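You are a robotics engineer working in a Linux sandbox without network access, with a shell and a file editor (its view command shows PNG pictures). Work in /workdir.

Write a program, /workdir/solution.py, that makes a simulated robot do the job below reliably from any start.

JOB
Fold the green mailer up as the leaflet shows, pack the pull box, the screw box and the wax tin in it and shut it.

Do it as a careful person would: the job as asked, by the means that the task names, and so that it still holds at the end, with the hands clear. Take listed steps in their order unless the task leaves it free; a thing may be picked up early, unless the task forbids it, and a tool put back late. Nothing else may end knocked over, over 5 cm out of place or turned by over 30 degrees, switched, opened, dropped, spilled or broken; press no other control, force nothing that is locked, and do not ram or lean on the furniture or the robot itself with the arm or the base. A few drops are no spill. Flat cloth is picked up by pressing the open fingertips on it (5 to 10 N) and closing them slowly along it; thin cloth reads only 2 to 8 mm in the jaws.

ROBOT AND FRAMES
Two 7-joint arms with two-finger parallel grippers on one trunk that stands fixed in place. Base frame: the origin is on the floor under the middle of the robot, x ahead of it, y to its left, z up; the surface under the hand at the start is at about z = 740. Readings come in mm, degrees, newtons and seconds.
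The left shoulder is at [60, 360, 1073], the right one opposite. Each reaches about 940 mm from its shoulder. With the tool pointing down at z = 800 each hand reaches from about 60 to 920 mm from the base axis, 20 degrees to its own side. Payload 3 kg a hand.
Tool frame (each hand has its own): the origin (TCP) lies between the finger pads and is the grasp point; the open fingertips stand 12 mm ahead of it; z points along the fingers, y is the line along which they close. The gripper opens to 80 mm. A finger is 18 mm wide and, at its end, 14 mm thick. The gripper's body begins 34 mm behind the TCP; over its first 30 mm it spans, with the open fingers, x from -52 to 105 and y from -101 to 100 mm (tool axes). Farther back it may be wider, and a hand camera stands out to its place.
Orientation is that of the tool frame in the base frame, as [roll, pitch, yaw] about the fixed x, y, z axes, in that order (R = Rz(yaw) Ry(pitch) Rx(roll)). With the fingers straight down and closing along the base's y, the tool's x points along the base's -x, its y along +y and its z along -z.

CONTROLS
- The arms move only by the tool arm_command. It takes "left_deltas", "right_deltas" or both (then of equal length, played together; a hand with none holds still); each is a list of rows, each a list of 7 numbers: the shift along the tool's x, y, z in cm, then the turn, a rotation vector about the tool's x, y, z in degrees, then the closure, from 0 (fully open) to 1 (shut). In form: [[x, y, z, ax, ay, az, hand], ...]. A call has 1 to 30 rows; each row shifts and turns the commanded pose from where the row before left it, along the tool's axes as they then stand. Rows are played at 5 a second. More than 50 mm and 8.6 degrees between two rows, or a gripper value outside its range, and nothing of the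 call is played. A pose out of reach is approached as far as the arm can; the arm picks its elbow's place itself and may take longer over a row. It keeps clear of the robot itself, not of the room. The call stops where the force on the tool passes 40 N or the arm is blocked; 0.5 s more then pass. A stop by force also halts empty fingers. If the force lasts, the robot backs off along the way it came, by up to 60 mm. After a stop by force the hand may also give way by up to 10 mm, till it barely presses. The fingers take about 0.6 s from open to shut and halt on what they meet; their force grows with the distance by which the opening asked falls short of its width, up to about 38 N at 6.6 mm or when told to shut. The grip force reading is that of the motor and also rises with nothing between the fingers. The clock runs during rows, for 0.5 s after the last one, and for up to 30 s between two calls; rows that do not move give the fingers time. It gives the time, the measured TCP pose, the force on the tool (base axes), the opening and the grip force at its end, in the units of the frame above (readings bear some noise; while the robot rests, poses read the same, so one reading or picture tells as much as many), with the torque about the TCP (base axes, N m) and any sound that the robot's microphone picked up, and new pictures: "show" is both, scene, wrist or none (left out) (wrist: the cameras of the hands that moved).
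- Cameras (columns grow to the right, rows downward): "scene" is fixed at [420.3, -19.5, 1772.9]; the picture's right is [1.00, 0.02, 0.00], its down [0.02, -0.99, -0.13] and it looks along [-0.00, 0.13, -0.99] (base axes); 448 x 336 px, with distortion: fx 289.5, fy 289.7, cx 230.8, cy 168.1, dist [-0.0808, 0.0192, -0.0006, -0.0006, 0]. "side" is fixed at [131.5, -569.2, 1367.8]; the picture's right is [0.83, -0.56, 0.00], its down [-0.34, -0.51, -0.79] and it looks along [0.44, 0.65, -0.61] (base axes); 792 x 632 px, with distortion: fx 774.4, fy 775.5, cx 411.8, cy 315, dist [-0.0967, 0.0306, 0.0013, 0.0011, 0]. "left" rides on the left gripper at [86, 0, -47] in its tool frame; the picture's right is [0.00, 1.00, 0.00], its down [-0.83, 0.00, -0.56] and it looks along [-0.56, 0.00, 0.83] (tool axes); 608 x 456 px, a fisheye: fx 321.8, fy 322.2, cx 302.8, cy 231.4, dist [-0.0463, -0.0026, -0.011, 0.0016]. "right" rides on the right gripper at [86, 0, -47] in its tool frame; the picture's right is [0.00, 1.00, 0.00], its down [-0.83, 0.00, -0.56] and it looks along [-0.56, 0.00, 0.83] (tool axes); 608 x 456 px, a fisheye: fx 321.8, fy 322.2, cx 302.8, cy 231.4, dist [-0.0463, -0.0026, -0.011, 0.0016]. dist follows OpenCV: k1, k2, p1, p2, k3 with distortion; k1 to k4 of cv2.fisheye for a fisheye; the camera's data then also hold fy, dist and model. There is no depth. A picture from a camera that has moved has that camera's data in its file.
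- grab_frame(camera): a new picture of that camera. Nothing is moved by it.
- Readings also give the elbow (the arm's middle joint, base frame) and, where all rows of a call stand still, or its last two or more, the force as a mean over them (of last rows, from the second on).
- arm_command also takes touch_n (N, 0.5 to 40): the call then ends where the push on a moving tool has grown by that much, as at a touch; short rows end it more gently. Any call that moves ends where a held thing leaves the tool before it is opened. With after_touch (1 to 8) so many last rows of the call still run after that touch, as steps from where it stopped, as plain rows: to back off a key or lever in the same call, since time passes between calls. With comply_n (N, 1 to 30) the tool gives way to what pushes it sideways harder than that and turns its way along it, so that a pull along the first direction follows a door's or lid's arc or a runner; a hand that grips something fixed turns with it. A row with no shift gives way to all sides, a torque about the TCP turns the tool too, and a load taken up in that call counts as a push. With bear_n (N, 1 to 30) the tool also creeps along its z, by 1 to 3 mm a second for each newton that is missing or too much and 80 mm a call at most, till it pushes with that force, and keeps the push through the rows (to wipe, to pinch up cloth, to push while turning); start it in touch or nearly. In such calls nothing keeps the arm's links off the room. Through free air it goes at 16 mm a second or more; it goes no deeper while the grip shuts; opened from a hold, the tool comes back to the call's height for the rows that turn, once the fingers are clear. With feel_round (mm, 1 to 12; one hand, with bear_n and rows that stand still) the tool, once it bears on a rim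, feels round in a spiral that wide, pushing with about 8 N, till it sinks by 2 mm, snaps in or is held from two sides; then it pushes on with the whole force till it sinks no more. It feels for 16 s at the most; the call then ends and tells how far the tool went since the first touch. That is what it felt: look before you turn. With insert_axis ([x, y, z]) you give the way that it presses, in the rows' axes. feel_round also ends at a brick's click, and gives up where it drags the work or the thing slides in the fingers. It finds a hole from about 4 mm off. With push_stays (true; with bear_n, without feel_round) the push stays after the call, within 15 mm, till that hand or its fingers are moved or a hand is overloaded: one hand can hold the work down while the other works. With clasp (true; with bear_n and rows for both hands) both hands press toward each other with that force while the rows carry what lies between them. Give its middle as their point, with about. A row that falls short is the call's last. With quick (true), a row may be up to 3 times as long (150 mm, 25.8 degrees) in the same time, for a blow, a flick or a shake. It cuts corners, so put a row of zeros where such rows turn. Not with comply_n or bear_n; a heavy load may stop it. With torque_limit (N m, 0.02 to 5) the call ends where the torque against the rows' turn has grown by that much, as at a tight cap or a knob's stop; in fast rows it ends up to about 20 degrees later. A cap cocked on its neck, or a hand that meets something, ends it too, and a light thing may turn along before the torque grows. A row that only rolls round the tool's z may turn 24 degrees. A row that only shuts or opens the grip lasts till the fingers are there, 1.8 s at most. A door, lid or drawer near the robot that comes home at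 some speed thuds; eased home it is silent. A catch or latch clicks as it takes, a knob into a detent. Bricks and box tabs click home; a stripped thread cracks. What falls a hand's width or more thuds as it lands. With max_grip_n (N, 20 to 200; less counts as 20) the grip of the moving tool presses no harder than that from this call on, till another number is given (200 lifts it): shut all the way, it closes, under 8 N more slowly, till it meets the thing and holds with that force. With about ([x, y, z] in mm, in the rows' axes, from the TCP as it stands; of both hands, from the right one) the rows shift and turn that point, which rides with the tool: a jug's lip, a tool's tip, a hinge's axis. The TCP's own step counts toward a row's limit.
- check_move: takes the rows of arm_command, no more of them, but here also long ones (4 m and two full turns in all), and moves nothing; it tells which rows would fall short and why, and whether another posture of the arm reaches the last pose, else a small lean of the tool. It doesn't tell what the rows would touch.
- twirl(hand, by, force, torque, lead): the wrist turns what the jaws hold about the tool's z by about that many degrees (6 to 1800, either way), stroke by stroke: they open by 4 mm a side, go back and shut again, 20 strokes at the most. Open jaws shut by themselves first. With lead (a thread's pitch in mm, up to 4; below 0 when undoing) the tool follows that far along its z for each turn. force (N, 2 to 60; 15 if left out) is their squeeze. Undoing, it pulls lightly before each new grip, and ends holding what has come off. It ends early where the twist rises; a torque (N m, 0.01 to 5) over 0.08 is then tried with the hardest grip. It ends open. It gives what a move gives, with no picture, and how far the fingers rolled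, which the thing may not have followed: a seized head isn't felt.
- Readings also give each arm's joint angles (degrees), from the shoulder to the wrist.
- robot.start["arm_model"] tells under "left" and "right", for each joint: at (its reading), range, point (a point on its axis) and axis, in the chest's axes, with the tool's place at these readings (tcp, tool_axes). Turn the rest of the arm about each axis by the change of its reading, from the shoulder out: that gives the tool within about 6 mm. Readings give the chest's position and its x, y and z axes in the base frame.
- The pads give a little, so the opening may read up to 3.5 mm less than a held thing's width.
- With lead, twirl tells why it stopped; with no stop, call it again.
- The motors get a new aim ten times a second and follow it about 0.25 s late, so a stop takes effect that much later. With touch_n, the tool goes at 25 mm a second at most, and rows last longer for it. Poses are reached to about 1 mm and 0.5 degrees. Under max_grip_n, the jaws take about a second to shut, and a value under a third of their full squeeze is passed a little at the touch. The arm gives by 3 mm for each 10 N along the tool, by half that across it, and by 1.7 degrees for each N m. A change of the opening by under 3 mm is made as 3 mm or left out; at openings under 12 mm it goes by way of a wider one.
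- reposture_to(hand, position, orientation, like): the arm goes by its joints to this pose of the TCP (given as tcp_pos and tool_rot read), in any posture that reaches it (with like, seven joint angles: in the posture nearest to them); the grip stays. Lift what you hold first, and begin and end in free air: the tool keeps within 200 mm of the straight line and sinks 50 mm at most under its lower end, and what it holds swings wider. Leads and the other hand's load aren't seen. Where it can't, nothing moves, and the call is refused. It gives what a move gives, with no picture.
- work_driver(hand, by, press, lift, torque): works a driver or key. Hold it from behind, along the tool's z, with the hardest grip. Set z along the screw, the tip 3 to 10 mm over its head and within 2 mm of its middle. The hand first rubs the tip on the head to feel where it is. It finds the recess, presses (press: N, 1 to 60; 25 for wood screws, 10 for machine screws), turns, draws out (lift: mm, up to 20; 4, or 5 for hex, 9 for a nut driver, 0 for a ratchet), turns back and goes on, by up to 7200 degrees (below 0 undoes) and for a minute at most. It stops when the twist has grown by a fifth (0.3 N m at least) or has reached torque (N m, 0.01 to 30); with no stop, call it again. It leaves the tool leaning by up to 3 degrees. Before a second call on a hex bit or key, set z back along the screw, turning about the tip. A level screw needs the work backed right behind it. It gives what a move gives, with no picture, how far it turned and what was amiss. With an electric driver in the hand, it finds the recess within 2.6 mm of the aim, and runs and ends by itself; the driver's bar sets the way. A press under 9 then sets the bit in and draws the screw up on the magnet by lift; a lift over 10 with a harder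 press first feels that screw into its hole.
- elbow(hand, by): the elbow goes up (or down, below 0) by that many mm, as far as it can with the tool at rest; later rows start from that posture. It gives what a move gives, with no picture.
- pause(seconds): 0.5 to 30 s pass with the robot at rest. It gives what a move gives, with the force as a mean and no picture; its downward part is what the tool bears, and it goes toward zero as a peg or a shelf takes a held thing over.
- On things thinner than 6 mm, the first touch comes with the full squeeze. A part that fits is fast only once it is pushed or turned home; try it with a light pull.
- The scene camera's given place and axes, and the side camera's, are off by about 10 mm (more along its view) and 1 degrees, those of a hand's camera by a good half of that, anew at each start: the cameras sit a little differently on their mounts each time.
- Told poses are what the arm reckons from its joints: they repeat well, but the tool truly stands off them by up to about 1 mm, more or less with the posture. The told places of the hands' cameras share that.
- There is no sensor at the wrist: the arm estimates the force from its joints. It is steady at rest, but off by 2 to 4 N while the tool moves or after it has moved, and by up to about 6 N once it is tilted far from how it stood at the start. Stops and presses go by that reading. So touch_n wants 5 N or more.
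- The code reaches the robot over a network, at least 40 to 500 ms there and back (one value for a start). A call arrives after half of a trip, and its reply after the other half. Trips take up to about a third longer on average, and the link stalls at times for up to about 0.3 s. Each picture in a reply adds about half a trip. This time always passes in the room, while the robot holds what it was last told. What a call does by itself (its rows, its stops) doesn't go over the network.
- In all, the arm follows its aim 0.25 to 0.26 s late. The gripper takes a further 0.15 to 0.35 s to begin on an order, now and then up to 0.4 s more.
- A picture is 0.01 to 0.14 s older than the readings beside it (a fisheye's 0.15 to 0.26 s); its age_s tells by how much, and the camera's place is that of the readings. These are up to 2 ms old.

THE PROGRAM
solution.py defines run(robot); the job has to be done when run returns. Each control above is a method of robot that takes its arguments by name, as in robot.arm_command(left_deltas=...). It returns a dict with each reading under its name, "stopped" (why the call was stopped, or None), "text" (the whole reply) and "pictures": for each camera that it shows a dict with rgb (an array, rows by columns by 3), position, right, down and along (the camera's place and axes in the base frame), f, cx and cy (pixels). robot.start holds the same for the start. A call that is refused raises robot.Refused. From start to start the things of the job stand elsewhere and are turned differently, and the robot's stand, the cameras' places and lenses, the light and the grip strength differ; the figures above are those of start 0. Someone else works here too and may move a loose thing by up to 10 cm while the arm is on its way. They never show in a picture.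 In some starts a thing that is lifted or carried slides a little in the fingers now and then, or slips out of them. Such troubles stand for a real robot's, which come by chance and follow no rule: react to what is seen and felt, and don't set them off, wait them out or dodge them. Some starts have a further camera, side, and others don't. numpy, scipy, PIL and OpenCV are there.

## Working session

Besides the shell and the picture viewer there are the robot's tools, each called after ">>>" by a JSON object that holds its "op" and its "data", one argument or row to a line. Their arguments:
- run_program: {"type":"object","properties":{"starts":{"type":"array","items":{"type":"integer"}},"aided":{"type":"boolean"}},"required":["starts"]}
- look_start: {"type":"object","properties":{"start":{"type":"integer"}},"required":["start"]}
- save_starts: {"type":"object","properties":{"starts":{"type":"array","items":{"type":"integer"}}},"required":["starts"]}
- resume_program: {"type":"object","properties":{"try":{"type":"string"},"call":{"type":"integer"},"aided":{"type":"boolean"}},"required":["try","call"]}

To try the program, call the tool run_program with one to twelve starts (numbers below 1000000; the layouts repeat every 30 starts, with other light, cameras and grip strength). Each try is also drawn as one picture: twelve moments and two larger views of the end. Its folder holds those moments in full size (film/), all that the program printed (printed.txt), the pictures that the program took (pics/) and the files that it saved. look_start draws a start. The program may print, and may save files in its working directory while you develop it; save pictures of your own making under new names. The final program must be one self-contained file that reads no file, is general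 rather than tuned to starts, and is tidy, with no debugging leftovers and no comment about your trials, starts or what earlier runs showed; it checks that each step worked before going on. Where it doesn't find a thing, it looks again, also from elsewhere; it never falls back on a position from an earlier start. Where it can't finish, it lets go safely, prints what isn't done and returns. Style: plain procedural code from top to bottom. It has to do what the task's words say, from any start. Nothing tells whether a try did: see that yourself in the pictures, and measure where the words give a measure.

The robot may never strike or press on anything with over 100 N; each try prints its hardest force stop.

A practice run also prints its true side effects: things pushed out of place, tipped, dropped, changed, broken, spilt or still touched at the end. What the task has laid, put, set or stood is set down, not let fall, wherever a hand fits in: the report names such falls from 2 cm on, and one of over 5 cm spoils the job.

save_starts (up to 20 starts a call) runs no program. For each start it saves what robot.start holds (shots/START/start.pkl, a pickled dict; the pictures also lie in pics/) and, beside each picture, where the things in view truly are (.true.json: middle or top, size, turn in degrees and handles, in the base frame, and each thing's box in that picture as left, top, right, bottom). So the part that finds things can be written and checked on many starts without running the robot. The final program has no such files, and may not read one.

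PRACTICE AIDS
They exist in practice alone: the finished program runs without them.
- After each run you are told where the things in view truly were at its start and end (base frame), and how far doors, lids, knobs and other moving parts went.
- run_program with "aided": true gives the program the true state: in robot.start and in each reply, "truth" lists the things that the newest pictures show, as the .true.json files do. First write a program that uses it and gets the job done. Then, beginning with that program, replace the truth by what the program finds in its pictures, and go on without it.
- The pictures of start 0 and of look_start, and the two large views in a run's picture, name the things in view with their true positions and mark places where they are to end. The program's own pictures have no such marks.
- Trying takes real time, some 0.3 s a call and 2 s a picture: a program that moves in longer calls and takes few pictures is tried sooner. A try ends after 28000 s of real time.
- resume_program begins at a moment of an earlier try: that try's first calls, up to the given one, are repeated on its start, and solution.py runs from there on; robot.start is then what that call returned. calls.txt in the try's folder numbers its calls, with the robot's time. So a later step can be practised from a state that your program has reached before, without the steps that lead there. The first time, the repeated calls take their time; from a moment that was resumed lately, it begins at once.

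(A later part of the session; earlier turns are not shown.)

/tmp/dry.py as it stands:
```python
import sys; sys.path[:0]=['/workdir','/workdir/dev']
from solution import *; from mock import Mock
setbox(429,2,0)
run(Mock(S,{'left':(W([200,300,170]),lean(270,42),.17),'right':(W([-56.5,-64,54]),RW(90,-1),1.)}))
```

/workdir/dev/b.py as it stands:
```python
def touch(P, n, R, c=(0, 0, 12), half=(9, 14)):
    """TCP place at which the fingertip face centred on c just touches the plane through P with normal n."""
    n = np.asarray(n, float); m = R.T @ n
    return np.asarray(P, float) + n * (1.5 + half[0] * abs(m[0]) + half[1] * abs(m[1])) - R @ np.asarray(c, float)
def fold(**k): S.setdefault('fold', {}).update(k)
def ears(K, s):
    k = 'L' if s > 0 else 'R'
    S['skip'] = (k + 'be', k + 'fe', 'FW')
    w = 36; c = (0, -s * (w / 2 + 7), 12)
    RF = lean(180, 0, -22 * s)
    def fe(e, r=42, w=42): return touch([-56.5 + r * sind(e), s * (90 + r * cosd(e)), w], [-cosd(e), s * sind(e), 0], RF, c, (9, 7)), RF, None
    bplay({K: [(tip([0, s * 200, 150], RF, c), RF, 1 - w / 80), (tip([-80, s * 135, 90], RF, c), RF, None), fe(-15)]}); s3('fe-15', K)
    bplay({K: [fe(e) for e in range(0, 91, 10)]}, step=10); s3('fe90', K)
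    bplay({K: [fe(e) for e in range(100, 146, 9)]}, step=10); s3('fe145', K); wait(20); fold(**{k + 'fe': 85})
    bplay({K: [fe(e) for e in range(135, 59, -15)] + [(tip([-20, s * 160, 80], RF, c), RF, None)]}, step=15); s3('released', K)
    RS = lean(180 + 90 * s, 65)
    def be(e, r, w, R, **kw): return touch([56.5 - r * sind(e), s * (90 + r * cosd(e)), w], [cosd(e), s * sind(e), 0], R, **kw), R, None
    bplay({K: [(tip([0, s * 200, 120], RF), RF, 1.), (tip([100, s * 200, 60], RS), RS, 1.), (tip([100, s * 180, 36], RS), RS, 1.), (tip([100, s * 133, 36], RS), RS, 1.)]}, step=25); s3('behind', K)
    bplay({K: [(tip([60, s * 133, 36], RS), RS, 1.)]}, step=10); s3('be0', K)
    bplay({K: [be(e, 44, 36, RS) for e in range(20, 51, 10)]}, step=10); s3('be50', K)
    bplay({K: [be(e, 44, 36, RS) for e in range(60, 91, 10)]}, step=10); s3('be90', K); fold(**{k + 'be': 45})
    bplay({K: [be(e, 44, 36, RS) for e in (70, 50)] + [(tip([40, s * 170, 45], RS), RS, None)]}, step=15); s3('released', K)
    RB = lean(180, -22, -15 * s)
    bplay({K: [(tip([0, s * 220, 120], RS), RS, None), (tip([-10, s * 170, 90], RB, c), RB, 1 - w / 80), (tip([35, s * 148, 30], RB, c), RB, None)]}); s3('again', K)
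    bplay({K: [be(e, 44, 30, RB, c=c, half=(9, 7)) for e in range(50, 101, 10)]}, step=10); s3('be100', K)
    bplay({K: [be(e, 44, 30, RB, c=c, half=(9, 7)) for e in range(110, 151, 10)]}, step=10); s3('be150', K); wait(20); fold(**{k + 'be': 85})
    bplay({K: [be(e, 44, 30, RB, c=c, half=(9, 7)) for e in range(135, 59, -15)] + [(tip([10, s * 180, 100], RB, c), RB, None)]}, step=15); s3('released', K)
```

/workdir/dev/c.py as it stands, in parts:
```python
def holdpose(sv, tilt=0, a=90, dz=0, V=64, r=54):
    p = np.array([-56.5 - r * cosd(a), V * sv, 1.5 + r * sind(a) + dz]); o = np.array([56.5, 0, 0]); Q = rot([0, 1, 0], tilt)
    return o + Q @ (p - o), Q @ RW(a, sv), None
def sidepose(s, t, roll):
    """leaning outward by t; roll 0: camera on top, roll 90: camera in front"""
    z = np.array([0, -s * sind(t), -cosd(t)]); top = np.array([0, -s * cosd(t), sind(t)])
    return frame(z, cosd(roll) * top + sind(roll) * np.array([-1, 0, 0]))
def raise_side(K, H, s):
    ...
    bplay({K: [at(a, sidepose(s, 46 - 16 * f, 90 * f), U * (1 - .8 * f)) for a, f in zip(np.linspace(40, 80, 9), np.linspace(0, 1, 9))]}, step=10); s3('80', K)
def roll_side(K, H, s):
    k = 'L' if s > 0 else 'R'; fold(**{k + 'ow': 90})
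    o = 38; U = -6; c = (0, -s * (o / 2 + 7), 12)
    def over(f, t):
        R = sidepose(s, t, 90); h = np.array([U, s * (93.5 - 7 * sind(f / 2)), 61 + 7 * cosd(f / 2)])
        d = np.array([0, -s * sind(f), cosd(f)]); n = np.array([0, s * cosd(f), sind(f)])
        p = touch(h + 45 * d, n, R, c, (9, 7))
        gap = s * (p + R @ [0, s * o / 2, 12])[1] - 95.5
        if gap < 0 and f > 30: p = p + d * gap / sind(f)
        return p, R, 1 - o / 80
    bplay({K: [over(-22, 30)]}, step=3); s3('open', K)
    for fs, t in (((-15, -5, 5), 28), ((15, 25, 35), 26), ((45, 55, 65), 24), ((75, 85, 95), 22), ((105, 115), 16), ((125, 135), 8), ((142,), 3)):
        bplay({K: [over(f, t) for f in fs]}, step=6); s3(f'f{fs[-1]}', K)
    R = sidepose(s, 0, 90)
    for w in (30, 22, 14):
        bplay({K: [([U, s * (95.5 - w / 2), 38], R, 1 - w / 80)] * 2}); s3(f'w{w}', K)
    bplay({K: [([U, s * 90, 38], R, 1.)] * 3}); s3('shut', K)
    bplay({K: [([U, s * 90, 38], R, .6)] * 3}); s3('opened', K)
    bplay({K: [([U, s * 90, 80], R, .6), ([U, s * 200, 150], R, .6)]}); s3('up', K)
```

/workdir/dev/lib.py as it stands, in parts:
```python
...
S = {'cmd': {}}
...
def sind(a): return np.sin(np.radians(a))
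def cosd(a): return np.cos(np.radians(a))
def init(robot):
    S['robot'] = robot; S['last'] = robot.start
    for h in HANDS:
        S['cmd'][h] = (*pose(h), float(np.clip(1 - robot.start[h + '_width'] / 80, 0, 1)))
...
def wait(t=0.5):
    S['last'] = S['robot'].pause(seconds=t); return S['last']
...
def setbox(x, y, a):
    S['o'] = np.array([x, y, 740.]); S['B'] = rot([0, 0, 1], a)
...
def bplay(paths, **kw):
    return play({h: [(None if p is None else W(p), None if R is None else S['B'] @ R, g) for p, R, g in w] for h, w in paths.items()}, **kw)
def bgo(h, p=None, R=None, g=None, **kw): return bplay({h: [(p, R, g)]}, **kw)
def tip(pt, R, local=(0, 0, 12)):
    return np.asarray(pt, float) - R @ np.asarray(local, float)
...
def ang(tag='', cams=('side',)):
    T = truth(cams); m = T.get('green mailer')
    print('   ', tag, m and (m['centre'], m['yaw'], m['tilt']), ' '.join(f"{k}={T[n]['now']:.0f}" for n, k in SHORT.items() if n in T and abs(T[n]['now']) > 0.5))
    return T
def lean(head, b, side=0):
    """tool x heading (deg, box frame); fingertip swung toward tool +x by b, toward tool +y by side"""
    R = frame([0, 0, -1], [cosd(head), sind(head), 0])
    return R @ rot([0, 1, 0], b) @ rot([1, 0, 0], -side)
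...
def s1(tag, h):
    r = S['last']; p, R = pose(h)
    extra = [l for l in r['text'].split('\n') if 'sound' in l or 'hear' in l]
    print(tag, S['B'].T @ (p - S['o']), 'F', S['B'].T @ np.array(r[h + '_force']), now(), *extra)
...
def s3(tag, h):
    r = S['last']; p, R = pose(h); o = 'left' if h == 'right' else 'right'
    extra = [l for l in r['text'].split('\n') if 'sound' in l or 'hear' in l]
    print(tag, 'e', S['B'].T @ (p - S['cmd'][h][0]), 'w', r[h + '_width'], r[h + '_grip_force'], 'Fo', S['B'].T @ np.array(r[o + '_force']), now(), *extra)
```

```bash
cd /workdir; sed -n '/^def run/,$p' runs/005_start2/solution.py | cut -c1-200; cut -c1-170 runs/005_start2/printed.txt | tail -24
```

```text
def run(robot):
    init(robot); setbox(380, 88, -4.9)
    RL = lean(180, 35)
    bgo('left', tip([30, 30, 120], RL), RL, 0.0); st('above')
    bgo('left', tip([30, 30, 20], RL)); st('low'); wait(); st('low')
    for z in (10, 9, 8, 7, 6, 5, 4, 3):
        bgo('left', tip([30, 30, z], RL)); st(f'z{z}', ['left'])
    bgo('left'); st('zero'); wait(2); st('pause')
    RR = lean(180, -3)
    bgo('right', [-150, -30, 200], RR, 1.0); st('r above')
    bgo('right', [-130, -30, 25], RR, 1.0); st('r low')
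    for z in (15, 14, 13, 12, 11, 10, 12.8):
        bgo('right', [-130, -30, z]); st(f'z{z}')
    ang()
    for u in (-126, -125, -124, -123, -122, -121):
        bgo('right', [u, -30, 12.8]); st(f'u{u}')
    ang()
    for a in (5, 10, 20, 30, 40, 50):
        bgo('right', [-56.5 - 9 - 55.5 * cosd(a), -30, 12.8 + 55.5 * sind(a)], step=2); st(f'a{a}'); ang()
    bgo('right', [-150, -30, 60]); ang('released'); wait(3); ang('later')
z10 t=26.7 | l [37.6 29.9 17.8] e[ 0.7 -0.1  5. ] F[-3.4  2.1 16.3] | r [-130.3  -29.6   12.8] e[-0.3  0.4  2.8] F[ 0.7 -0.7  7.2]
z12.8 t=27.6 | l [37.6 29.9 17.8] e[ 0.7 -0.1  5. ] F[-3.6  2.1 16.6] | r [-130.5  -29.8   12.8] e[-0.5  0.2  0. ] F[ 1.   2.1 -0.9]
     ([380.0, 88.0, 741.0], -95.0, 0) 
u-126 t=28.7 | l [37.6 29.9 17.8] e[ 0.7 -0.1  5. ] F[-3.7  2.3 16.8] | r [-126.3  -30.    12.7] e[-0.3  0.  -0.1] F[-0.1  1.1  0.2]
u-125 t=29.5 | l [37.6 29.9 17.8] e[ 0.7 -0.1  5. ] F[-3.6  2.1 16.6] | r [-125.3  -29.6   13. ] e[-0.3  0.4  0.2] F[-0.5  1.4 -0.2]
u-124 t=30.4 | l [37.7 29.9 17.8] e[ 0.8 -0.1  5. ] F[-3.5  2.  16.5] | r [-124.6  -29.6   13. ] e[-0.6  0.4  0.2] F[-0.5  0.7 -0.4]
u-123 t=31.2 | l [37.7 29.9 17.8] e[ 0.8 -0.1  5. ] F[-3.4  1.9 16.4] | r [-124.4  -29.4   13. ] e[-1.4  0.6  0.2] F[-2.5  0.9 -0.4]
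u-122 t=32.1 | l [38.2 29.8 18. ] e[ 1.3 -0.2  5.2] F[-2.   2.6 15.9] | r [-123.4  -29.6   13. ] e[-1.4  0.4  0.2] F[-4.   1.3  0.2]
u-121 t=32.9 | l [38.7 29.7 18.1] e[ 1.8 -0.3  5.3] F[-1.7  1.8 15.3] | r [-122.6  -29.8   12.7] e[-1.6  0.2 -0.1] F[-5.8  2.1 -0.2]
     ([382.0, 88.0, 741.0], -95.0, 0) 
a5 t=34.4 | l [39.  29.6 18. ] e[ 2.1 -0.4  5.2] F[-1.3  1.8 14.9] | r [-120.2  -29.6   16.7] e[ 0.6  0.4 -0.9] F[-0.2  2.1 -0.7]
     ([382.0, 87.0, 741.0], -95.0, 0) FW=1
a10 t=35.9 | l [39.  29.6 17.9] e[ 2.1 -0.4  5.1] F[-1.2  1.9 14.8] | r [-120.2  -29.4   22.7] e[-0.1  0.6  0.3] F[-0.3  0.4 -0.7]
     ([382.0, 87.0, 741.0], -95.0, 0) FW=1
a20 t=37.8 | l [39.  29.6 17.9] e[ 2.1 -0.4  5.1] F[-1.3  1.7 15. ] | r [-117.6  -29.4   31.6] e[ 0.   0.6 -0.2] F[0.7 1.7 0.4]
     ([382.0, 87.0, 741.0], -95.0, 0) FW=1
a30 t=39.6 | l [39.  29.6 17.9] e[ 2.1 -0.4  5.1] F[-1.4  1.8 15.2] | r [-113.3  -29.6   40.3] e[ 0.3  0.4 -0.2] F[ 1.3 -0.2  0.1]
     ([382.0, 87.0, 741.0], -95.0, 0) FW=1
a40 t=41.5 | l [39.  29.6 18. ] e[ 2.1 -0.4  5.2] F[-1.1  1.4 14.9] | r [-108.   -29.3   48.4] e[ 0.   0.7 -0.1] F[ 0.7  1.2 -2.4]
     ([382.0, 87.0, 741.0], -95.0, 0) FW=1
a50 t=43.4 | l [39.  29.6 18. ] e[ 2.1 -0.4  5.2] F[-1.2  1.8 14.6] | r [-101.6  -29.7   55.2] e[-0.5  0.3 -0.1] F[ 1.6 -0.1  0.9]
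     ([382.0, 87.0, 741.0], -95.0, 0) FW=1
    released ([382.0, 87.0, 741.0], -95.0, 0) FW=1
    later ([382.0, 87.0, 741.0], -95.0, 0) FW=1
```

```bash
cd /workdir; for r in 017 018 021; do echo == $r; head -c 1500 runs/${r}_start2/printed.txt | cut -c1-160 | head -3; grep -c . runs/${r}_start2/printed.txt; done; grep -E "15[01]" runs/02[12]_start2/printed.txt runs/01[78]_start2/printed.txt | cut -c1-200 | head -8
```

```text
== 017
   box [380.0, 88.0, 741.0] -5.0 
push e [-5.8 -2.3  1.1] gf 2.7 Fh [ 3.4 13.  19.3] ([383.0, 88.0, 741.0], -94.0, 0) 
press e [-5.7 -1.3  6. ] gf 1.4 Fh [ 4.1 13.6 19.6] ([384.0, 88.0, 741.0], -94.0, 0) 
18
== 018
   box [380.0, 88.0, 741.0] -5.0 
  stopped: stopped in row 12 (left hand): the force on the tool passed its limit at 40 N (the readings are from after the stop); the commanded pose is now the m
push e [0. 0. 0.] gf 0.1 Fh [0.4 1.  0.1] ([383.0, 88.0, 741.0], -95.0, 0) 
16
== 021
   box [380.0, 88.0, 741.0] -5.0 
hold [ 80.2 -35.2  17.8] F [-5.5  3.1 17.9] ([380.0, 88.0, 742.0], -95.0, 0) 
push e [-3.3  0.  -0.1] w 77.1 4.2 Fo [ 1.9  1.4 11.8] ([383.0, 88.0, 742.0], -95.0, 0) 
30
runs/022_start2/printed.txt:172 15 max 151.3 F [-4.4 -2.8 13.7] rest 90.4 90.4
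```

```bash
cd /workdir; sed -n '/^def run/,$p' runs/022_start2/solution.py | cut -c1-220; cut -c1-170 runs/022_start2/printed.txt | tail -14;  sed -n '/^def run/,$p' runs/021_start2/solution.py | cut -c1-220 | tail -14; cut -c1-170 runs/021_start2/printed.txt | tail -12
```

```text
def run(robot):
    init(robot); setbox(378.3, 87.5, -5)
    RL = lean(180, 42); T = (-9, 0, 12)
    RR = lean(180, -30); V = -45
    bplay({'right': [([-170, V, 150], RR, 1.)], 'left': [(tip([60, 45, 150], RL, T), RL, .1)]})
    bgo('left', tip([38, 45, 25], RL, T)); bgo('left', tip([38, 45, 8], RL, T), step=4); bgo('left', tip([38, 45, -2], RL, T), step=1.5); s1('hold', 'left'); rebox()
    S['odd'] = 0
    def at(a, r=46):
        n = np.array([-sind(a), 0, -cosd(a)]); d = np.array([-cosd(a), 0, sind(a)])
        E = min([(-9, 0, 12), (9, 0, 12)], key=lambda e: n @ RR @ e)
        return tip(np.array([-56.5, V, 1.5]) + r * d + 1.5 * n, RR, E), RR, None
    bgo('right', tip([-135, V, 40], RR, T)); bgo('right', *at(30), step=10)
    out = []
    def arc(a0, a1): bplay({'right': [at(a) for a in np.linspace(a0, a1, int(abs(a1 - a0) / 8) + 2)[1:]]}, step=10)
    for amax, dwell in ((90, 0), (90, 15), (90, 0), (120, 0), (140, 0), (160, 0), (172, 0), (172, 15), (182, 0)):
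        arc(30, amax)
        if dwell: wait(dwell)
        m = angle_of('FW'); f = S['B'].T @ np.array(S['last']['right_force'])
        arc(amax, 30); a = angle_of('FW'); wait(3)
        print(amax, dwell, 'max', m, 'F', f, 'rest', a, angle_of('FW'))
    ang()
  TEXT left joints allow a turn about the tool's z of: [270.0, -130.0]
  TEXT left joints allow a turn about the tool's z of: [270.0, -130.0]
hold [40.9 45.3 17.9] F [-5.9  3.9 19.3] ([377.0, 88.0, 741.0], -95.0, 0) FW=38.1 BW=14.2 Low=0.4
   box [377.0, 88.0, 741.0] -5.0 FW=38 BW=14
90 0 max 77.0 F [-3.8  0.8 -3.4] rest 40.0 40.0
90 15 max 77.1 F [-4.   1.2 -2.9] rest 42.7 42.7
90 0 max 77.8 F [-3.8  2.3 -1.7] rest 42.8 42.8
120 0 max 113.3 F [-3.1  0.3  0.8] rest 56.3 56.3
140 0 max 134.9 F [-1.8  1.1  5.3] rest 67.8 67.8
160 0 max 143.5 F [-9.3  0.4  8.3] rest 75.8 75.8
172 0 max 146.8 F [-8.7 -3.3 17. ] rest 80.2 80.2
172 15 max 151.3 F [-4.4 -2.8 13.7] rest 90.4 90.4
182 0 max 154.9 F [-0.5 -3.7 33.1] rest 91.6 91.6
     ([395.0, 80.0, 741.0], -86.0, 0) FW=92 BW=16 Lfe=-32 Rfe=-32
    bplay({L: [grip(b, 158.5) for b in (95, 99, 103)]}, step=15); s3('103', L)
    bplay({L: [grip(b, 158.5) for b in (98, 94, 90)]}, step=15); s3('90', L)
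    bplay({H: [(tip([150, V, 15], RH, T), RH, None)]}, step=3)
    bplay({H: [(tip([200, 60, 120], RH, T), RH, None), ([100, 300, 300], lean(180, 0), None)]}); s3('free', L)
    def fold(b, a, dz=0):
        # base slope b, wall slope a
        hinge = np.array([-56.5, V, 1.5 + 113 * sind(b) + dz])
        return hinge + 46 * np.array([-cosd(a), 0, sind(a)]), RW(a), None
    bplay({L: [grip(b, 160) for b in range(85, 54, -5)]}, step=15); s3('55', L)
    bplay({L: [fold(b, 55) for b in range(50, -1, -5)]}, step=15); s3('flat', L)
    for amax in (90, 103):
        bplay({L: [fold(0, amax, -1)]}, step=5, astep=3); s3(f'F{amax}', L); print(S['B'].T @ np.array(S['last'][L + '_torque']) * 10, S['B'].T @ np.array(S['last'][L + '_force']))
    bplay({L: [fold(0, 90, -.5)]}, step=5, astep=3); s3('F90', L); print(S['B'].T @ np.array(S['last'][L + '_torque']) * 10)
    bgo(L, g=.6); wait(); s3('open', L); bgo(L, [-80, V, 200]); ang()
90 e [-48.    0.5  -4.8] w 2.5 32.8 Fo [-1.7  3.1 10.8] ([428.0, 84.0, 793.0], -95.0, 65) FW=6.9 BW=64.8 LID=0.4 Row=0.9 Rwg=0.3
free e [-47.3   0.3  -5.8] w 2.5 33.0 Fo [ 1.1  1.5 -1.2] ([431.0, 83.0, 792.0], -95.0, 63) FW=8.4 BW=63.1 Low=-0.3 Row=0.9
55 e [-34.9  -0.1 -32.5] w 2.5 32.9 Fo [0.1 1.3 0.2] ([398.0, 86.0, 775.0], -95.0, 35) FW=2.0 BW=35.0 Row=0.9
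flat e [-20.5  -0.1   6. ] w 2.7 33.0 Fo [-0.8  1.8  0.5] ([377.0, 87.0, 748.0], -95.0, 6) FW=28.7 BW=32.9 Row=0.9
F90 e [-23.5   0.5  13.4] w 2.7 32.8 Fo [-0.8  1.8  0.5] ([374.0, 88.0, 745.0], -95.0, 4) FW=66.3 BW=32.5 Row=0.9
[-1.   0.  -0.9] [2.7 0.4 1.1]
F103 e [-23.6  -0.   16.6] w 2.7 32.8 Fo [-0.9  1.8  0.4] ([372.0, 88.0, 745.0], -95.0, 4) FW=80.3 BW=32.5 Row=0.9
[-1.2 -2.2 -1.8] [0.1 1.4 1.2]
F90 e [-22.8   0.1  13.2] w 2.7 33.2 Fo [-0.6  1.8  0.3] ([374.0, 88.0, 745.0], -95.0, 4) FW=67.7 BW=32.4 Row=0.8
[-0.2 -0.6 -0.4]
open e [-22.7   0.1  13.2] w 31.6 0.1 Fo [-0.7  1.7  0.4] ([382.0, 87.0, 759.0], -95.0, 18) FW=39.2 BW=32.0 Row=0.8
     ([387.0, 87.0, 772.0], -95.0, 32) FW=38 BW=32 Row=1
```

```bash
cd /workdir; cat > dev/f.py <<'E'
def set_front(H, L, sv):
    """L grips the front wall on side sv; H presses the base; L overbends the wall and takes it again"""
    RH = lean(180, 0); ph = np.array([18, -85 * sv, 12.])
    S['skip'] = ('FW', 'base', 'Low', 'Row')
    bplay({H: [(ph + [0, -60 * sv, 150], RH, 0.), (ph + [0, 0, 100], RH, 0.), (ph + [0, 0, 10], RH, 0.)]}); bgo(H, ph + [0, 0, -3.5], step=1.5); s1('hold', H)
    p, R, _ = holdpose(sv, dz=3)
    bplay({L: [(p, R, .5)] * 3 + [(p + [-15, 0, 0], R, None), (p + [-35, 0, 30], R, None)]}, step=10); s3('let go', L); fold(FW=48)
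    RR = lean(180, -28); V = 42 * sv; g = 1 - 50 / 80
    def at(a, r=46): return touch([-56.5 - r * cosd(a), V, 1.5 + r * sind(a)], [-sind(a), 0, -cosd(a)], RR), RR, None
    bplay({L: [([-150, 130 * sv, 120], R, g), ([-150, 130 * sv, 120], RR, g), ([-150, V, 60], RR, g), at(32)]}); s3('front', L)
    bplay({L: [at(a) for a in range(40, 121, 10)]}, step=10); s3('120', L)
    for a in (135, 145, 152, 158):
        bplay({L: [at(a)]}, step=4); s1(a, L)
    wait(20); s1('dwell', L); fold(FW=85)
    bplay({L: [at(a) for a in range(150, 59, -10)] + [([-150, V, 60], RR, g)]}, step=10); s3('back', L)
    bplay({L: [([-150, 130 * sv, 120], RR, g), ([-150, 130 * sv, 120], R, g), (p + [-3, 0, 40], R, g), (p + [-3, 0, -8], R, g)]}); s3('over', L)
    p, R, _ = holdpose(sv, r=49)
    bplay({L: [(p, R, g), (p, R, 1.)]}); wait(); s3('grip', L)
    bplay({H: [(ph + [0, 0, 10], RH, 0.)]}, step=3)
    bplay({H: [(ph + [0, 0, 100], RH, 0.), (ph + [-40, -120 * sv, 150], RH, 0.)]}); s3('off', L)
E
cat > /tmp/run.py <<'E'
def run(robot):
    init(robot); setbox(429, 2, 0); fold(FW=90, BW=70)
    S['cmd']['right'] = (*S['cmd']['right'][:2], 1.)
    set_front('left', 'right', -1)
    if 'Mock' not in str(robot): ang()
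E
cat dev/lib.py dev/a.py dev/b.py dev/c.py dev/f.py /tmp/run.py > solution.py; python3 /tmp/dry.py | grep -B0 -A1 '!' | cut -c1-200
```

```text
      ! body><wrist=8@16
      ! l.tip-/table=-3@8 l.tip+/table=-3@8 l.cam/Lfe=-0@8 l.cam/FW=-0@7 l.block/Lbe=3@8 l.block/BW=3@8 l.block/LID=5@7
hold [18.  85.   8.5] F [0. 0. 0.] None 
      ! l.tip-/table=-3@0 l.tip+/table=-3@0 l.cam/Lfe=-0@0 l.cam/FW=-0@0 l.block/Lbe=3@0 l.block/BW=3@0 l.block/LID=5@0
let go e [0. 0. 0.] w 40.0 5 Fo [0. 0. 0.] None 
      ! l.tip-/table=-3@0 l.tip+/table=-3@0 l.block/Lbe=3@0 l.block/BW=3@0 l.block/LID=5@0
front e [0. 0. 0.] w 50.0 5 Fo [0. 0. 0.] None 
      ! l.tip-/table=-3@0 l.tip+/table=-3@0 l.block/Lbe=3@0 l.block/BW=3@0 l.block/LID=5@0
120 e [0. 0. 0.] w 50.0 5 Fo [0. 0. 0.] None 
      ! l.tip-/table=-3@0 l.tip+/table=-3@0 l.block/Lbe=3@0 l.block/BW=3@0 l.block/LID=5@0
135 [-32.5 -42.   47.5] F [0. 0. 0.] None 
      ! l.tip-/table=-3@0 l.tip+/table=-3@0 l.block/Lbe=3@0 l.block/BW=3@0 l.block/LID=5@0 body><block=9@1
145 [-25.9 -42.   40.6] F [0. 0. 0.] None 
      ! l.tip-/table=-3@0 l.tip+/table=-3@0 l.block/Lbe=3@0 l.block/BW=3@0 l.block/LID=5@0 body><block=9@1
152 [-22.2 -42.   35. ] F [0. 0. 0.] None 
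      ! l.tip-/table=-3@0 l.tip+/table=-3@0 l.block/Lbe=3@0 l.block/BW=3@0 l.block/LID=5@0 body><block=9@0
158 [-20.4 -42.   31.6] F [0. 0. 0.] None 
--
      ! l.tip-/table=-3@0 l.tip+/table=-3@0 l.cam/FW=-3@0 l.cam/Lfe=-0@0 r.body/FW=1@0 r.body/Rfe=2@0 l.block/Lbe=3@0
back e [0. 0. 0.] w 50.0 5 Fo [0. 0. 0.] None 
      ! l.tip-/table=-3@0 l.tip+/table=-3@0 l.cam/FW=-3@0 l.cam/Lfe=-0@0 l.block/Lbe=3@0 l.block/BW=3@0 l.block/LID=5@0
over e [0. 0. 0.] w 50.0 5 Fo [0. 0. 0.] None 
      ! l.tip-/table=-3@0 l.tip+/table=-3@0 l.cam/FW=-3@0 l.cam/Lfe=-0@0 l.block/Lbe=3@0 l.block/BW=3@0 l.block/LID=5@0
grip e [0. 0. 0.] w 0.0 5 Fo [0. 0. 0.] None 
      ! l.tip-/table=-1@0 l.tip+/table=-1@0 l.cam/FW=-0@0 l.cam/Lfe=2@0 l.block/Lbe=4@0 l.block/BW=4@0 l.block/LID=5@0
      ! body><wrist=8@1
off e [0. 0. 0.] w 0.0 5 Fo [0. 0. 0.] None 
```

```bash
cd /workdir; sed -i 's/RH = lean(180, 0); ph = np.array(\[18, -85 \* sv, 12.\])/RH = lean(180, 7); ph = np.array([11, -88 * sv, 13.])/' dev/f.py; cat dev/lib.py dev/a.py dev/b.py dev/c.py dev/f.py /tmp/run.py > solution.py; python3 /tmp/dry.py | grep '!' | sed 's/l.tip.\/table=-[0-9]@[0-9] //g' | cut -c1-200 | uniq
```

```text
      ! body><wrist=9@16
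      ! l.block/BW=3@8 l.block/Lbe=3@8 l.block/LID=6@8
      ! l.block/BW=3@0 l.block/Lbe=3@0 l.block/LID=6@0
      ! r.body/FW=1@0 r.body/Rfe=2@0 l.block/BW=3@0 l.block/Lbe=3@0 l.block/LID=6@0
      ! l.block/BW=3@0 l.block/Lbe=3@0 l.block/LID=6@0
      ! l.block/BW=4@0 l.block/Lbe=4@0
      ! body><wrist=8@2
```

>>> {"op": "resume_program", "data": {
  "try": "024_start2",
  "call": 29,
  "aided": true
}}

```text
start 2: the program ran to its end; ended at 160 s after 17 calls; force stops 0; side effects: mailer front is still touched; picture: runs/028_start2/film.png
truly, at the start (base frame, mm): green mailer middle [380.0, 88.0, 741.0], turned -95.0 degrees; pull box middle [494.0, 335.0, 753.0], turned -100.0 degrees; green mailer inside top [384.0, 88.0, 743.0], turned -95.0 degrees; screw box middle [386.0, -291.0, 748.0], turned -98.0 degrees; wax tin middle [480.0, -307.0, 749.0], turned -96.0 degrees; green mailer left lid wing middle [560.0, 176.0, 741.0], turned to 0.0 degrees (shut 90.0, open 0.0); green mailer left back ear middle [474.0, 195.0, 741.0], turned to 0.0 degrees (shut 90.0, open 0.0); green mailer left inner wall middle [396.0, 276.0, 741.0], turned to 0.0 degrees (shut 90.0, open 0.0); green mailer left wall top middle [394.0, 244.0, 741.0], turned to 0.0 degrees (shut 90.0, open 0.0); green mailer left outer wall middle [391.0, 211.0, 741.0], turned to -0.0 degrees (shut 90.0, open 0.0); green mailer lid middle [550.0, 73.0, 741.0], turned to -0.0 degrees (shut 90.0, open 0.0); green mailer back wall middle [466.0, 81.0, 741.0], turned to -0.0 degrees (shut 90.0, open 0.0); green mailer tuck flap middle [630.0, 66.0, 741.0], turned to -0.0 degrees (shut 90.0, open 0.0); green mailer left front ear middle [306.0, 210.0, 741.0], turned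 to -0.0 degrees (shut 90.0, open 0.0); green mailer right lid wing middle [541.0, -30.0, 741.0], turned to 0.0 degrees (shut 90.0, open 0.0); mailer leaflet middle [824.0, 32.0, 873.0], turned -97.0 degrees
truly, at the end (base frame, mm): green mailer middle [425.0, 0.0, 742.0], turned -90.0 degrees; pull box middle [498.0, 335.0, 753.0], turned -96.0 degrees; green mailer inside top [429.0, 0.0, 743.0], turned -90.0 degrees; screw box middle [386.0, -291.0, 748.0], turned -98.0 degrees; wax tin middle [480.0, -307.0, 749.0], turned -96.0 degrees; green mailer right front ear middle [355.0, -111.0, 770.0], turned to -33.5 degrees (shut 90.0, open 0.0); green mailer front wall middle [369.0, 0.0, 771.0], turned to 90.0 degrees (shut 90.0, open 0.0); green mailer right outer wall middle [425.0, -123.0, 742.0], turned to 0.1 degrees (shut 90.0, open 0.0); green mailer right wall top middle [425.0, -156.0, 742.0], turned to -0.0 degrees (shut 90.0, open 0.0); green mailer right back ear middle [491.0, -115.0, 768.0], turned to 0.2 degrees (shut 90.0, open 0.0); green mailer back wall middle [492.0, 0.0, 769.0], turned to 69.6 degrees (shut 90.0, open 0.0); green mailer right inner wall middle [425.0, -188.0, 742.0], turned to -0.0 degrees (shut 90.0, open 0.0); green mailer left inner wall middle [425.0, 188.0, 742.0], turned to -0.0 degrees (shut 90.0, open 0.0); green mailer left lid wing middle [521.0, 104.0, 849.0], turned to 0.1 degrees (shut 90.0, open 0.0); green mailer right lid wing middle [521.0, -104.0, 849.0], turned to 0.3 degrees (shut 90.0, open 0.0); green mailer left wall top middle [425.0, 156.0, 742.0], turned to 0.7 degrees (shut 90.0, open 0.0)
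truly, parts that move: green mailer left lid wing turns from 90 (shut) to 0 (open) degrees: 0 at the start, 0 to 0.2 on the way, 0.1 at the end; green mailer left back ear turns from 90 (shut) to 0 (open) degrees: 0 at the start, 0 to 0.1 on the way, 0.1 at the end; green mailer left inner wall turns from 90 (shut) to 0 (open) degrees: 0 at the start, -0.1 to 0 on the way, -0 at the end; green mailer left wall top turns from 90 (shut) to 0 (open) degrees: 0 at the start, -0.2 to 0.7 on the way, 0.7 at the end; green mailer left outer wall turns from 90 (shut) to 0 (open) degrees: -0 at the start, -0 to 0.1 on the way, 0 at the end; green mailer lid turns from 90 (shut) to 0 (open) degrees: -0 at the start, -0 to 0.3 on the way, 0.2 at the end; green mailer back wall turns from 90 (shut) to 0 (open) degrees: -0 at the start, -0 to 69.6 on the way, 69.6 at the end; green mailer tuck flap turns from 90 (shut) to 0 (open) degrees: -0 at the start, -0 to -0 on the way, -0 at the end
hold [12.1 88.5 16. ] F [-6.1  6.5 20.5] ([429.0, 2.0, 741.0], -90.0, 0) FW=84.3 BW=69.5 Lfe=-1.3 Row=0.5
let go e [-3.2 -2.3 -7.8] w 40.0 0.1 Fo [-4.   5.  20.3] ([430.0, 1.0, 741.0], -90.0, 0) FW=47.8 BW=69.5 LID=0.3 Lfe=-1.3 Row=0.4
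front e [-5.  -1.3 -6.6] w 50.1 0.0 Fo [-3.6  3.5 19.4] ([430.0, 1.0, 741.0], -90.0, 0) FW=47.8 BW=69.5 LID=0.3 Lfe=-1.3 Lwt=0.3 Row=0.4
120 e [-4.8 -1.9 -7.1] w 50.0 0.0 Fo [-2.3  2.5 18.7] ([431.0, 1.0, 741.0], -89.0, 0) FW=116.5 BW=69.5 Lfe=-1.3 Lwt=0.3 Row=0.4
135 [-37.8 -43.7  40.1] F [-4.7 -1.9  1.6] ([431.0, 1.0, 742.0], -89.0, 0) FW=135.0 BW=69.5 Lfe=-1.3 Lwt=0.3 Rfe=-0.8
145 [-32.4 -43.5  36. ] F [-5.9 -2.4  9.1] ([432.0, 1.0, 741.0], -89.0, 0) FW=142.5 BW=69.5 Lfe=-14.8 Lwt=0.3 Rfe=-14.8
152 [-28.8 -43.4  32.7] F [-8.3 -2.  15.5] ([433.0, 1.0, 741.0], -89.0, 0) FW=147.9 BW=69.6 Lfe=-29.1 Lwt=0.3 Rfe=-29.1
158 [-26.9 -43.4  30. ] F [-9.3 -1.9 17.2] ([433.0, 1.0, 741.0], -89.0, 0) FW=152.3 BW=69.6 Lfe=-46.7 Lwt=0.3 Rfe=-46.7
dwell [-25.8 -43.5  27.9] F [-5.1 -0.9 12.5] ([433.0, 1.0, 741.0], -89.0, 0) FW=156.5 BW=69.6 Lfe=-64.1 Lwt=0.3 Rfe=-63.9
back e [-3.3 -1.  -5.8] w 50.1 0.2 Fo [ 0.5  3.5 16.1] ([433.0, 1.0, 741.0], -89.0, 0) FW=93.7 BW=69.6 Lfe=-35.9 Lwt=0.3 Rfe=-35.8
over e [-4.1 -1.5 -8.4] w 50.1 0.0 Fo [-0.8  2.7 17.6] ([433.0, 1.0, 741.0], -89.0, 0) FW=93.7 BW=69.6 Lfe=-35.9 Lwt=0.3 Rfe=-35.8
grip e [-1.7 -0.5 -6.7] w 2.5 32.7 Fo [-2.6  0.7 16.2] ([428.0, 0.0, 741.0], -90.0, 0) FW=88.8 BW=69.5 Lfe=-35.6 Lwt=0.7 Rfe=-33.5
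off e [-3.5 -1.2 -6.8] w 2.4 33.0 Fo [ 1.5  0.3 -0.9] ([425.0, 0.0, 742.0], -90.0, 0) FW=90.0 BW=69.6 Lwt=0.7 Rfe=-33.5 Rwg=0.3
     ([425.0, 0.0, 742.0], -90.0, 0) FW=90 BW=70 Lwt=1 Rfe=-34
```

```bash
cd /workdir; python3 - <<'E'
import re
s=open('dev/c.py').read()
s=s.replace("V=64, r=54):","V=64, r=None):\n    r = r or S.get('r', 54)")
i=s.index('def roll_side')
s=s[:i]+'''def push_lid(H, sv):
    p, R, _ = holdpose(sv, dz=3); g = 1 - 60 / 80
    bplay({H: [(p, R, g)] * 4 + [(p + [0, 0, 60], R, None)]}, step=10); s3('let go', H)
    bplay({H: [([-20, 60 * sv, 250], R, None), ([122, 50 * sv, 250], R, None), ([122, 50 * sv, 202], R, None)]}); s3('behind', H)
    bplay({H: [([80, 50 * sv, 210], R, None), ([18, 50 * sv, 212], R, None)]}, step=8); s3('pushed', H); fold(BW=90)
def roll_side(K, H, s, first=True):
    k = 'L' if s > 0 else 'R'; fold(**{k + 'ow': 90})
    U = -6
    def over(f, t, o, out=0):
        c = (0, -s * (o / 2 + 7), 12)
        R = sidepose(s, t, 90); h = np.array([U, s * (93.5 - 7 * sind(f / 2)), 61 + 7 * cosd(f / 2)])
        d = np.array([0, -s * sind(f), cosd(f)]); n = np.array([0, s * cosd(f), sind(f)])
        p = touch(h + 44 * d, n, R, c, (9, 7))
        gap = s * (p + R @ [0, s * o / 2, 12])[1] - 95.5 - out
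        if gap < 0 and f > 30 or f > 70: p = p + d * gap / sind(f)
        return p, R, 1 - o / 80
    bplay({K: [over(-22, 30, 50)]}, step=3); s3('open', K)
    bplay({K: [over(f, 35, 50, 6) for f in range(-15, 66, 10)]}, step=6); s3('f65', K); fold(**{k + 'wt': 50, k + 'iw': 30})
    bplay({K: [over(72, 35, 50, 5), over(80, 35, 50, 2), over(88, 33, 50)]}, step=4); s3('f88', K)
    if first: push_lid(H, -s); s3('switched', K)
    bplay({K: [over(95, 28, 44), over(100, 24, 38)]}, step=4); s3('f100', K); fold(**{k + 'wt': 90, k + 'iw': 60})
    for fs, t in (((110, 120), 16), ((130, 137), 8), ((144,), 3)):
        bplay({K: [over(f, t, 38) for f in fs]}, step=4); s3(f'f{fs[-1]}', K)
    R = sidepose(s, 0, 90)
    for w in (30, 22, 14):
        bplay({K: [([U, s * (95.5 - w / 2), 38], R, 1 - w / 80)] * 2}); s3(f'w{w}', K)
    bplay({K: [([U, s * 90, 38], R, 1.)] * 3}); s3('shut', K)
    bplay({K: [([U, s * 90, 38], R, .6)] * 3}); s3('opened', K)
    bplay({K: [([U, s * 90, 80], R, .6), ([U - 30, s * 220, 150], R, .6)]}); s3('up', K)
'''
open('dev/c.py','w').write(s)
s=open('dev/b.py').read()
s=s.replace("(tip([-80, s * 135, 90], RF, c), RF, None), fe(-15)]","(tip([-105, s * 135, 90], RF, c), RF, None), fe(-55)]").replace("range(0, 91, 10)","range(-45, 91, 15)")
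open('dev/b.py','w').write(s)
E
cat > /tmp/run.py <<'E'
def run(robot):
    init(robot); setbox(425, 0, 0); fold(FW=90, BW=70); S['r'] = 43
    S['cmd']['right'] = (*S['cmd']['right'][:2], 1.)
    bplay({'right': [holdpose(-1, dz=-2.5)]}, step=2, astep=3); s3('hold', 'right')
    ears('left', 1)
    raise_side('left', 'right', 1)
    roll_side('left', 'right', 1)
    if 'Mock' not in str(robot): ang()
E
cat > mk.sh <<'E'
cat dev/lib.py dev/a.py dev/b.py dev/c.py dev/f.py $(ls dev/g.py dev/h.py dev/i.py 2>/dev/null) /tmp/run.py > solution.py
E
sh mk.sh; python3 /tmp/dry.py | grep -A1 '!' | cut -c1-150 | tail -32
```

```text
--
      ! l.body/Liw=-7@17 l.block/Liw=4@17
f65 e [-0. -0.  0.] w 50.0 5 Fo [0. 0. 0.] None 
      ! l.tip+/Lfe=-0@5
f88 e [-0. -0.  0.] w 50.0 5 Fo [0. 0. 0.] None 
      ! l.tip+/Lfe=-0@0
let go e [0. 0. 0.] w 60.0 5 Fo [0. 0. 0.] None 
      ! l.tip+/Lfe=-0@0
behind e [ 0. -0.  0.] w 60.0 5 Fo [0. 0. 0.] None 
      ! r.tip-/TF=-6@3 l.tip+/Lfe=-0@0 r.mid-/TF=2@2
pushed e [ 0. -0.  0.] w 60.0 5 Fo [0. 0. 0.] None 
--
      ! r.tip-/TF=-6@0 r.mid-/TF=-3@0 l.tip+/Lfe=-0@0 l.tip+/Lbe=1@0
f100 e [-0. -0.  0.] w 38.0 5 Fo [0. 0. 0.] None 
      ! r.tip-/TF=-6@0 r.mid-/TF=-3@0 l.tip+/Lfe=-0@1 l.tip+/Lbe=1@1
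f120 e [-0. -0.  0.] w 38.0 5 Fo [0. 0. 0.] None 
      ! r.tip-/TF=-6@0 r.mid-/TF=-3@0 l.tip+/Lfe=-0@1 l.tip+/Lbe=1@1
f137 e [-0. -0.  0.] w 38.0 5 Fo [0. 0. 0.] None 
      ! r.tip-/TF=-6@0 r.mid-/TF=-3@0 l.tip+/Lfe=-0@1 l.tip+/Lbe=1@1 l.mid+/Lfe=2@1 l.mid+/Lbe=3@1 l.root+/Lfe=3@1
f144 e [-0. -0.  0.] w 38.0 5 Fo [0. 0. 0.] None 
      ! r.tip-/TF=-6@0 r.mid-/TF=-3@0 l.tip+/Lfe=-1@0 l.tip+/Lbe=1@0 l.mid+/Lfe=1@0 l.root+/Lfe=1@0 l.mid+/Lbe=2@0
w30 e [-0. -0.  0.] w 30.0 5 Fo [0. 0. 0.] None 
      ! r.tip-/TF=-6@0 r.mid-/TF=-3@0 l.tip+/Lfe=-1@0 l.tip+/Lbe=1@0 l.mid+/Lfe=1@0 l.root+/Lfe=1@0 l.mid+/Lbe=2@0
w22 e [-0. -0.  0.] w 22.0 5 Fo [0. 0. 0.] None 
      ! r.tip-/TF=-6@0 r.mid-/TF=-3@0 l.tip+/Lfe=-1@0 l.tip+/Lbe=1@0 l.mid+/Lfe=1@0 l.root+/Lfe=1@0 l.root+/Lbe=2@0
w14 e [-0. -0.  0.] w 14.000000000000004 5 Fo [0. 0. 0.] None 
      ! r.tip-/TF=-6@0 l.tip+/Lfe=-6@0 l.root+/Lfe=-4@0 l.mid+/Lfe=-3@0 r.mid-/TF=-3@0 l.root+/Lbe=1@0 l.tip+/Lbe=1@0
shut e [-0. -0.  0.] w 0.0 5 Fo [0. 0. 0.] None 
      ! r.tip-/TF=-6@0 r.mid-/TF=-3@0
opened e [-0. -0.  0.] w 32.0 5 Fo [0. 0. 0.] None 
      ! r.tip-/TF=-6@0 r.mid-/TF=-3@0
up e [-0. -0.  0.] w 32.0 5 Fo [0. 0. 0.] None 
```

```bash
cd /workdir; tail -1 runs/028_start2/calls.txt
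```

```text
46 160.3 s grab_frame
```

>>> {"op": "resume_program", "data": {
  "try": "028_start2",
  "call": 46,
  "aided": true
}}

```text
start 2: the program ran to its end; ended at 285 s after 37 calls; force stops 0; side effects: none; picture: runs/029_start2/film.png
truly, at the start (base frame, mm): green mailer middle [380.0, 88.0, 741.0], turned -95.0 degrees; pull box middle [494.0, 335.0, 753.0], turned -100.0 degrees; green mailer inside top [384.0, 88.0, 743.0], turned -95.0 degrees; screw box middle [386.0, -291.0, 748.0], turned -98.0 degrees; wax tin middle [480.0, -307.0, 749.0], turned -96.0 degrees; green mailer left lid wing middle [560.0, 176.0, 741.0], turned to 0.0 degrees (shut 90.0, open 0.0); green mailer left back ear middle [474.0, 195.0, 741.0], turned to 0.0 degrees (shut 90.0, open 0.0); green mailer left inner wall middle [396.0, 276.0, 741.0], turned to 0.0 degrees (shut 90.0, open 0.0); green mailer left wall top middle [394.0, 244.0, 741.0], turned to 0.0 degrees (shut 90.0, open 0.0); green mailer left outer wall middle [391.0, 211.0, 741.0], turned to -0.0 degrees (shut 90.0, open 0.0); green mailer lid middle [550.0, 73.0, 741.0], turned to -0.0 degrees (shut 90.0, open 0.0); green mailer back wall middle [466.0, 81.0, 741.0], turned to -0.0 degrees (shut 90.0, open 0.0); green mailer tuck flap middle [630.0, 66.0, 741.0], turned to -0.0 degrees (shut 90.0, open 0.0); green mailer left front ear middle [306.0, 210.0, 741.0], turned to -0.0 degrees (shut 90.0, open 0.0); green mailer right lid wing middle [541.0, -30.0, 741.0], turned to 0.0 degrees (shut 90.0, open 0.0); mailer leaflet middle [824.0, 32.0, 873.0], turned -97.0 degrees
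truly, at the end (base frame, mm): green mailer middle [424.0, 0.0, 741.0], turned -91.0 degrees; pull box middle [499.0, 333.0, 753.0], turned -96.0 degrees; green mailer inside top [428.0, 0.0, 743.0], turned -91.0 degrees; screw box middle [386.0, -291.0, 748.0], turned -98.0 degrees; wax tin middle [480.0, -307.0, 749.0], turned -96.0 degrees; green mailer tuck flap middle [472.0, 0.0, 936.0], turned to 1.5 degrees (shut 90.0, open 0.0); green mailer lid middle [477.0, 0.0, 855.0], turned to 1.5 degrees (shut 90.0, open 0.0); green mailer right lid wing middle [475.0, -104.0, 856.0], turned to 0.2 degrees (shut 90.0, open 0.0); green mailer left lid wing middle [478.0, 104.0, 856.0], turned to 0.1 degrees (shut 90.0, open 0.0); green mailer left wall top middle [425.0, 91.0, 801.0], turned to 79.9 degrees (shut 90.0, open 0.0); green mailer left front ear middle [393.0, 91.0, 770.0], turned to 89.5 degrees (shut 90.0, open 0.0); green mailer left outer wall middle [425.0, 94.0, 771.0], turned to 89.6 degrees (shut 90.0, open 0.0); green mailer left inner wall middle [425.0, 87.0, 773.0], turned to 99.3 degrees (shut 90.0, open 0.0); green mailer back wall middle [480.0, 0.0, 771.0], turned to 91.3 degrees (shut 90.0, open 0.0); green mailer left back ear middle [456.0, 90.0, 769.0], turned to 89.5 degrees (shut 90.0, open 0.0); green mailer right back ear middle [479.0, -115.0, 770.0], turned to 0.2 degrees (shut 90.0, open 0.0)
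truly, parts that move: green mailer left lid wing turns from 90 (shut) to 0 (open) degrees: 0 at the start, 0 to 0.2 on the way, 0.1 at the end; green mailer left back ear turns from 90 (shut) to 0 (open) degrees: 0 at the start, 0 to 141 on the way, 89.5 at the end; green mailer left inner wall turns from 90 (shut) to 0 (open) degrees: 0 at the start, -0.1 to 105.9 on the way, 99.3 at the end; green mailer left wall top turns from 90 (shut) to 0 (open) degrees: 0 at the start, -0.2 to 98.2 on the way, 79.9 at the end; green mailer left outer wall turns from 90 (shut) to 0 (open) degrees: -0 at the start, -1.6 to 90.5 on the way, 89.6 at the end; green mailer lid turns from 90 (shut) to 0 (open) degrees: -0 at the start, -0 to 2.2 on the way, 1.5 at the end; green mailer back wall turns from 90 (shut) to 0 (open) degrees: -0 at the start, -0 to 91.3 on the way, 91.3 at the end; green mailer tuck flap turns from 90 (shut) to 0 (open) degrees: -0 at the start, -0 to 1.6 on the way, 1.5 at the end
, 0) FW=90.2 BW=69.8 LID=0.4 Lfe=90.0 Lbe=100.9 Low=90.4 Lwt=61.0 Liw=20.8 Rfe=-33.4 Row=0.6
behind e [ 0.4  0.3 -1.9] w 60.1 0.0 Fo [0.2 1.2 3.7] ([425.0, -1.0, 741.0], -90.0, 0) FW=90.2 BW=69.8 LID=0.4 TF=0.5 Lfe=89.8 Lbe=100.7 Low=90.3 Lwt=61.0 Liw=21.1
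pushed e [-0.1 -0.9 -1.4] w 60.1 0.5 Fo [0.7 0.5 2.5] ([424.0, -2.0, 741.0], -91.0, 0) FW=90.2 BW=91.1 LID=2.0 TF=1.6 Lfe=89.5 Lbe=89.5 Low=89.8 Lwt=64.7 Liw=18.1
switched e [0.  0.6 0.8] w 49.8 1.1 Fo [ 1.7 -0.4  1.2] ([424.0, -2.0, 741.0], -91.0, 0) FW=90.2 BW=91.1 LID=2.0 TF=1.6 Lfe=89.5 Lbe=89.5 Low=89.8 Lwt=64.7 Liw=18.1
f100 e [0.3 0.5 1. ] w 37.9 0.6 Fo [ 1.5 -0.2  1.1] ([424.0, -3.0, 741.0], -90.0, 0) FW=90.2 BW=91.2 LID=1.9 TF=1.6 Lfe=89.2 Lbe=89.3 Low=85.5 Lwt=78.4 Liw=18.1
f120 e [0.  0.2 1.2] w 37.9 0.5 Fo [ 1.6 -0.2  1.1] ([424.0, -3.0, 741.0], -91.0, 0) FW=90.2 BW=91.1 LID=1.8 TF=1.5 Lfe=89.4 Lbe=89.4 Low=88.4 Lwt=96.9 Liw=17.3
f137 e [ 0.7 -0.5  1. ] w 38.1 0.8 Fo [ 2.7 -1.3 -0.3] ([424.0, -2.0, 741.0], -91.0, 0) FW=90.2 BW=91.2 LID=1.7 TF=1.5 Lfe=89.4 Lbe=89.4 Low=88.4 Lwt=98.2 Liw=36.7
f144 e [0.1 0.3 1.4] w 37.9 0.1 Fo [ 2.6 -0.4 -0.5] ([424.0, -1.0, 741.0], -91.0, 0) FW=90.2 BW=91.1 LID=1.6 TF=1.5 Lfe=89.4 Lbe=89.5 Low=88.6 Lwt=98.1 Liw=44.5
w30 e [-0.3  0.3  0.3] w 30.7 2.0 Fo [ 2.6 -0.7 -0.4] ([424.0, 1.0, 742.0], -90.0, 0) FW=90.2 BW=91.1 LID=1.7 TF=1.5 Lfe=89.4 Lbe=89.5 Low=88.8 Lwt=98.1 Liw=52.0
  TEXT stopped in row 2 (left hand): the held thing left the tool; the commanded pose is now the measured one
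  stopped: stopped in row 2 (left hand): the held thing left the tool; the commanded pose is now the measured one
w22 e [0. 0. 0.] w 22.1 4.9 Fo [ 2.6 -0.9 -0.5] ([425.0, 1.0, 742.0], -90.0, 0) FW=90.2 BW=91.2 LID=2.1 TF=1.5 Lfe=89.5 Lbe=89.5 Low=89.0 Lwt=97.5 Liw=63.0
w14 e [ 0.6 -0.3  1.2] w 18.1 21.7 Fo [ 2.7 -0.6 -0.3] ([425.0, 3.0, 742.0], -90.0, 0) FW=90.2 BW=91.3 LID=2.2 TF=1.5 Lfe=89.5 Lbe=89.5 Low=89.6 Lwt=83.8 Liw=81.6
shut e [0.2 0.3 0.9] w 9.1 33.4 Fo [ 2.7 -0.9  0. ] ([425.0, 0.0, 742.0], -90.0, 0) FW=88.6 BW=91.3 LID=2.1 TF=1.5 Lfe=89.5 Lbe=89.5 Low=89.8 Lwt=74.3 Liw=105.9
opened e [0.5 0.6 0.1] w 32.1 0.1 Fo [ 1.8 -0.5 -0.3] ([425.0, 1.0, 741.0], -90.0, 0) FW=88.6 BW=91.3 LID=2.0 TF=1.5 Lfe=89.5 Lbe=89.5 Low=89.6 Lwt=79.1 Liw=100.1
up e [0.3 0.6 0.8] w 32.1 0.0 Fo [ 2.1 -1.1 -0.1] ([424.0, 1.0, 741.0], -91.0, 0) BW=91.3 LID=1.5 TF=1.5 Lfe=89.5 Lbe=89.5 Low=89.6 Lwt=79.8 Liw=99.4
     ([424.0, 0.0, 741.0], -91.0, 0) BW=91 LID=2 TF=2 Lfe=90 Lbe=90 Low=90 Lwt=80 Liw=99
```

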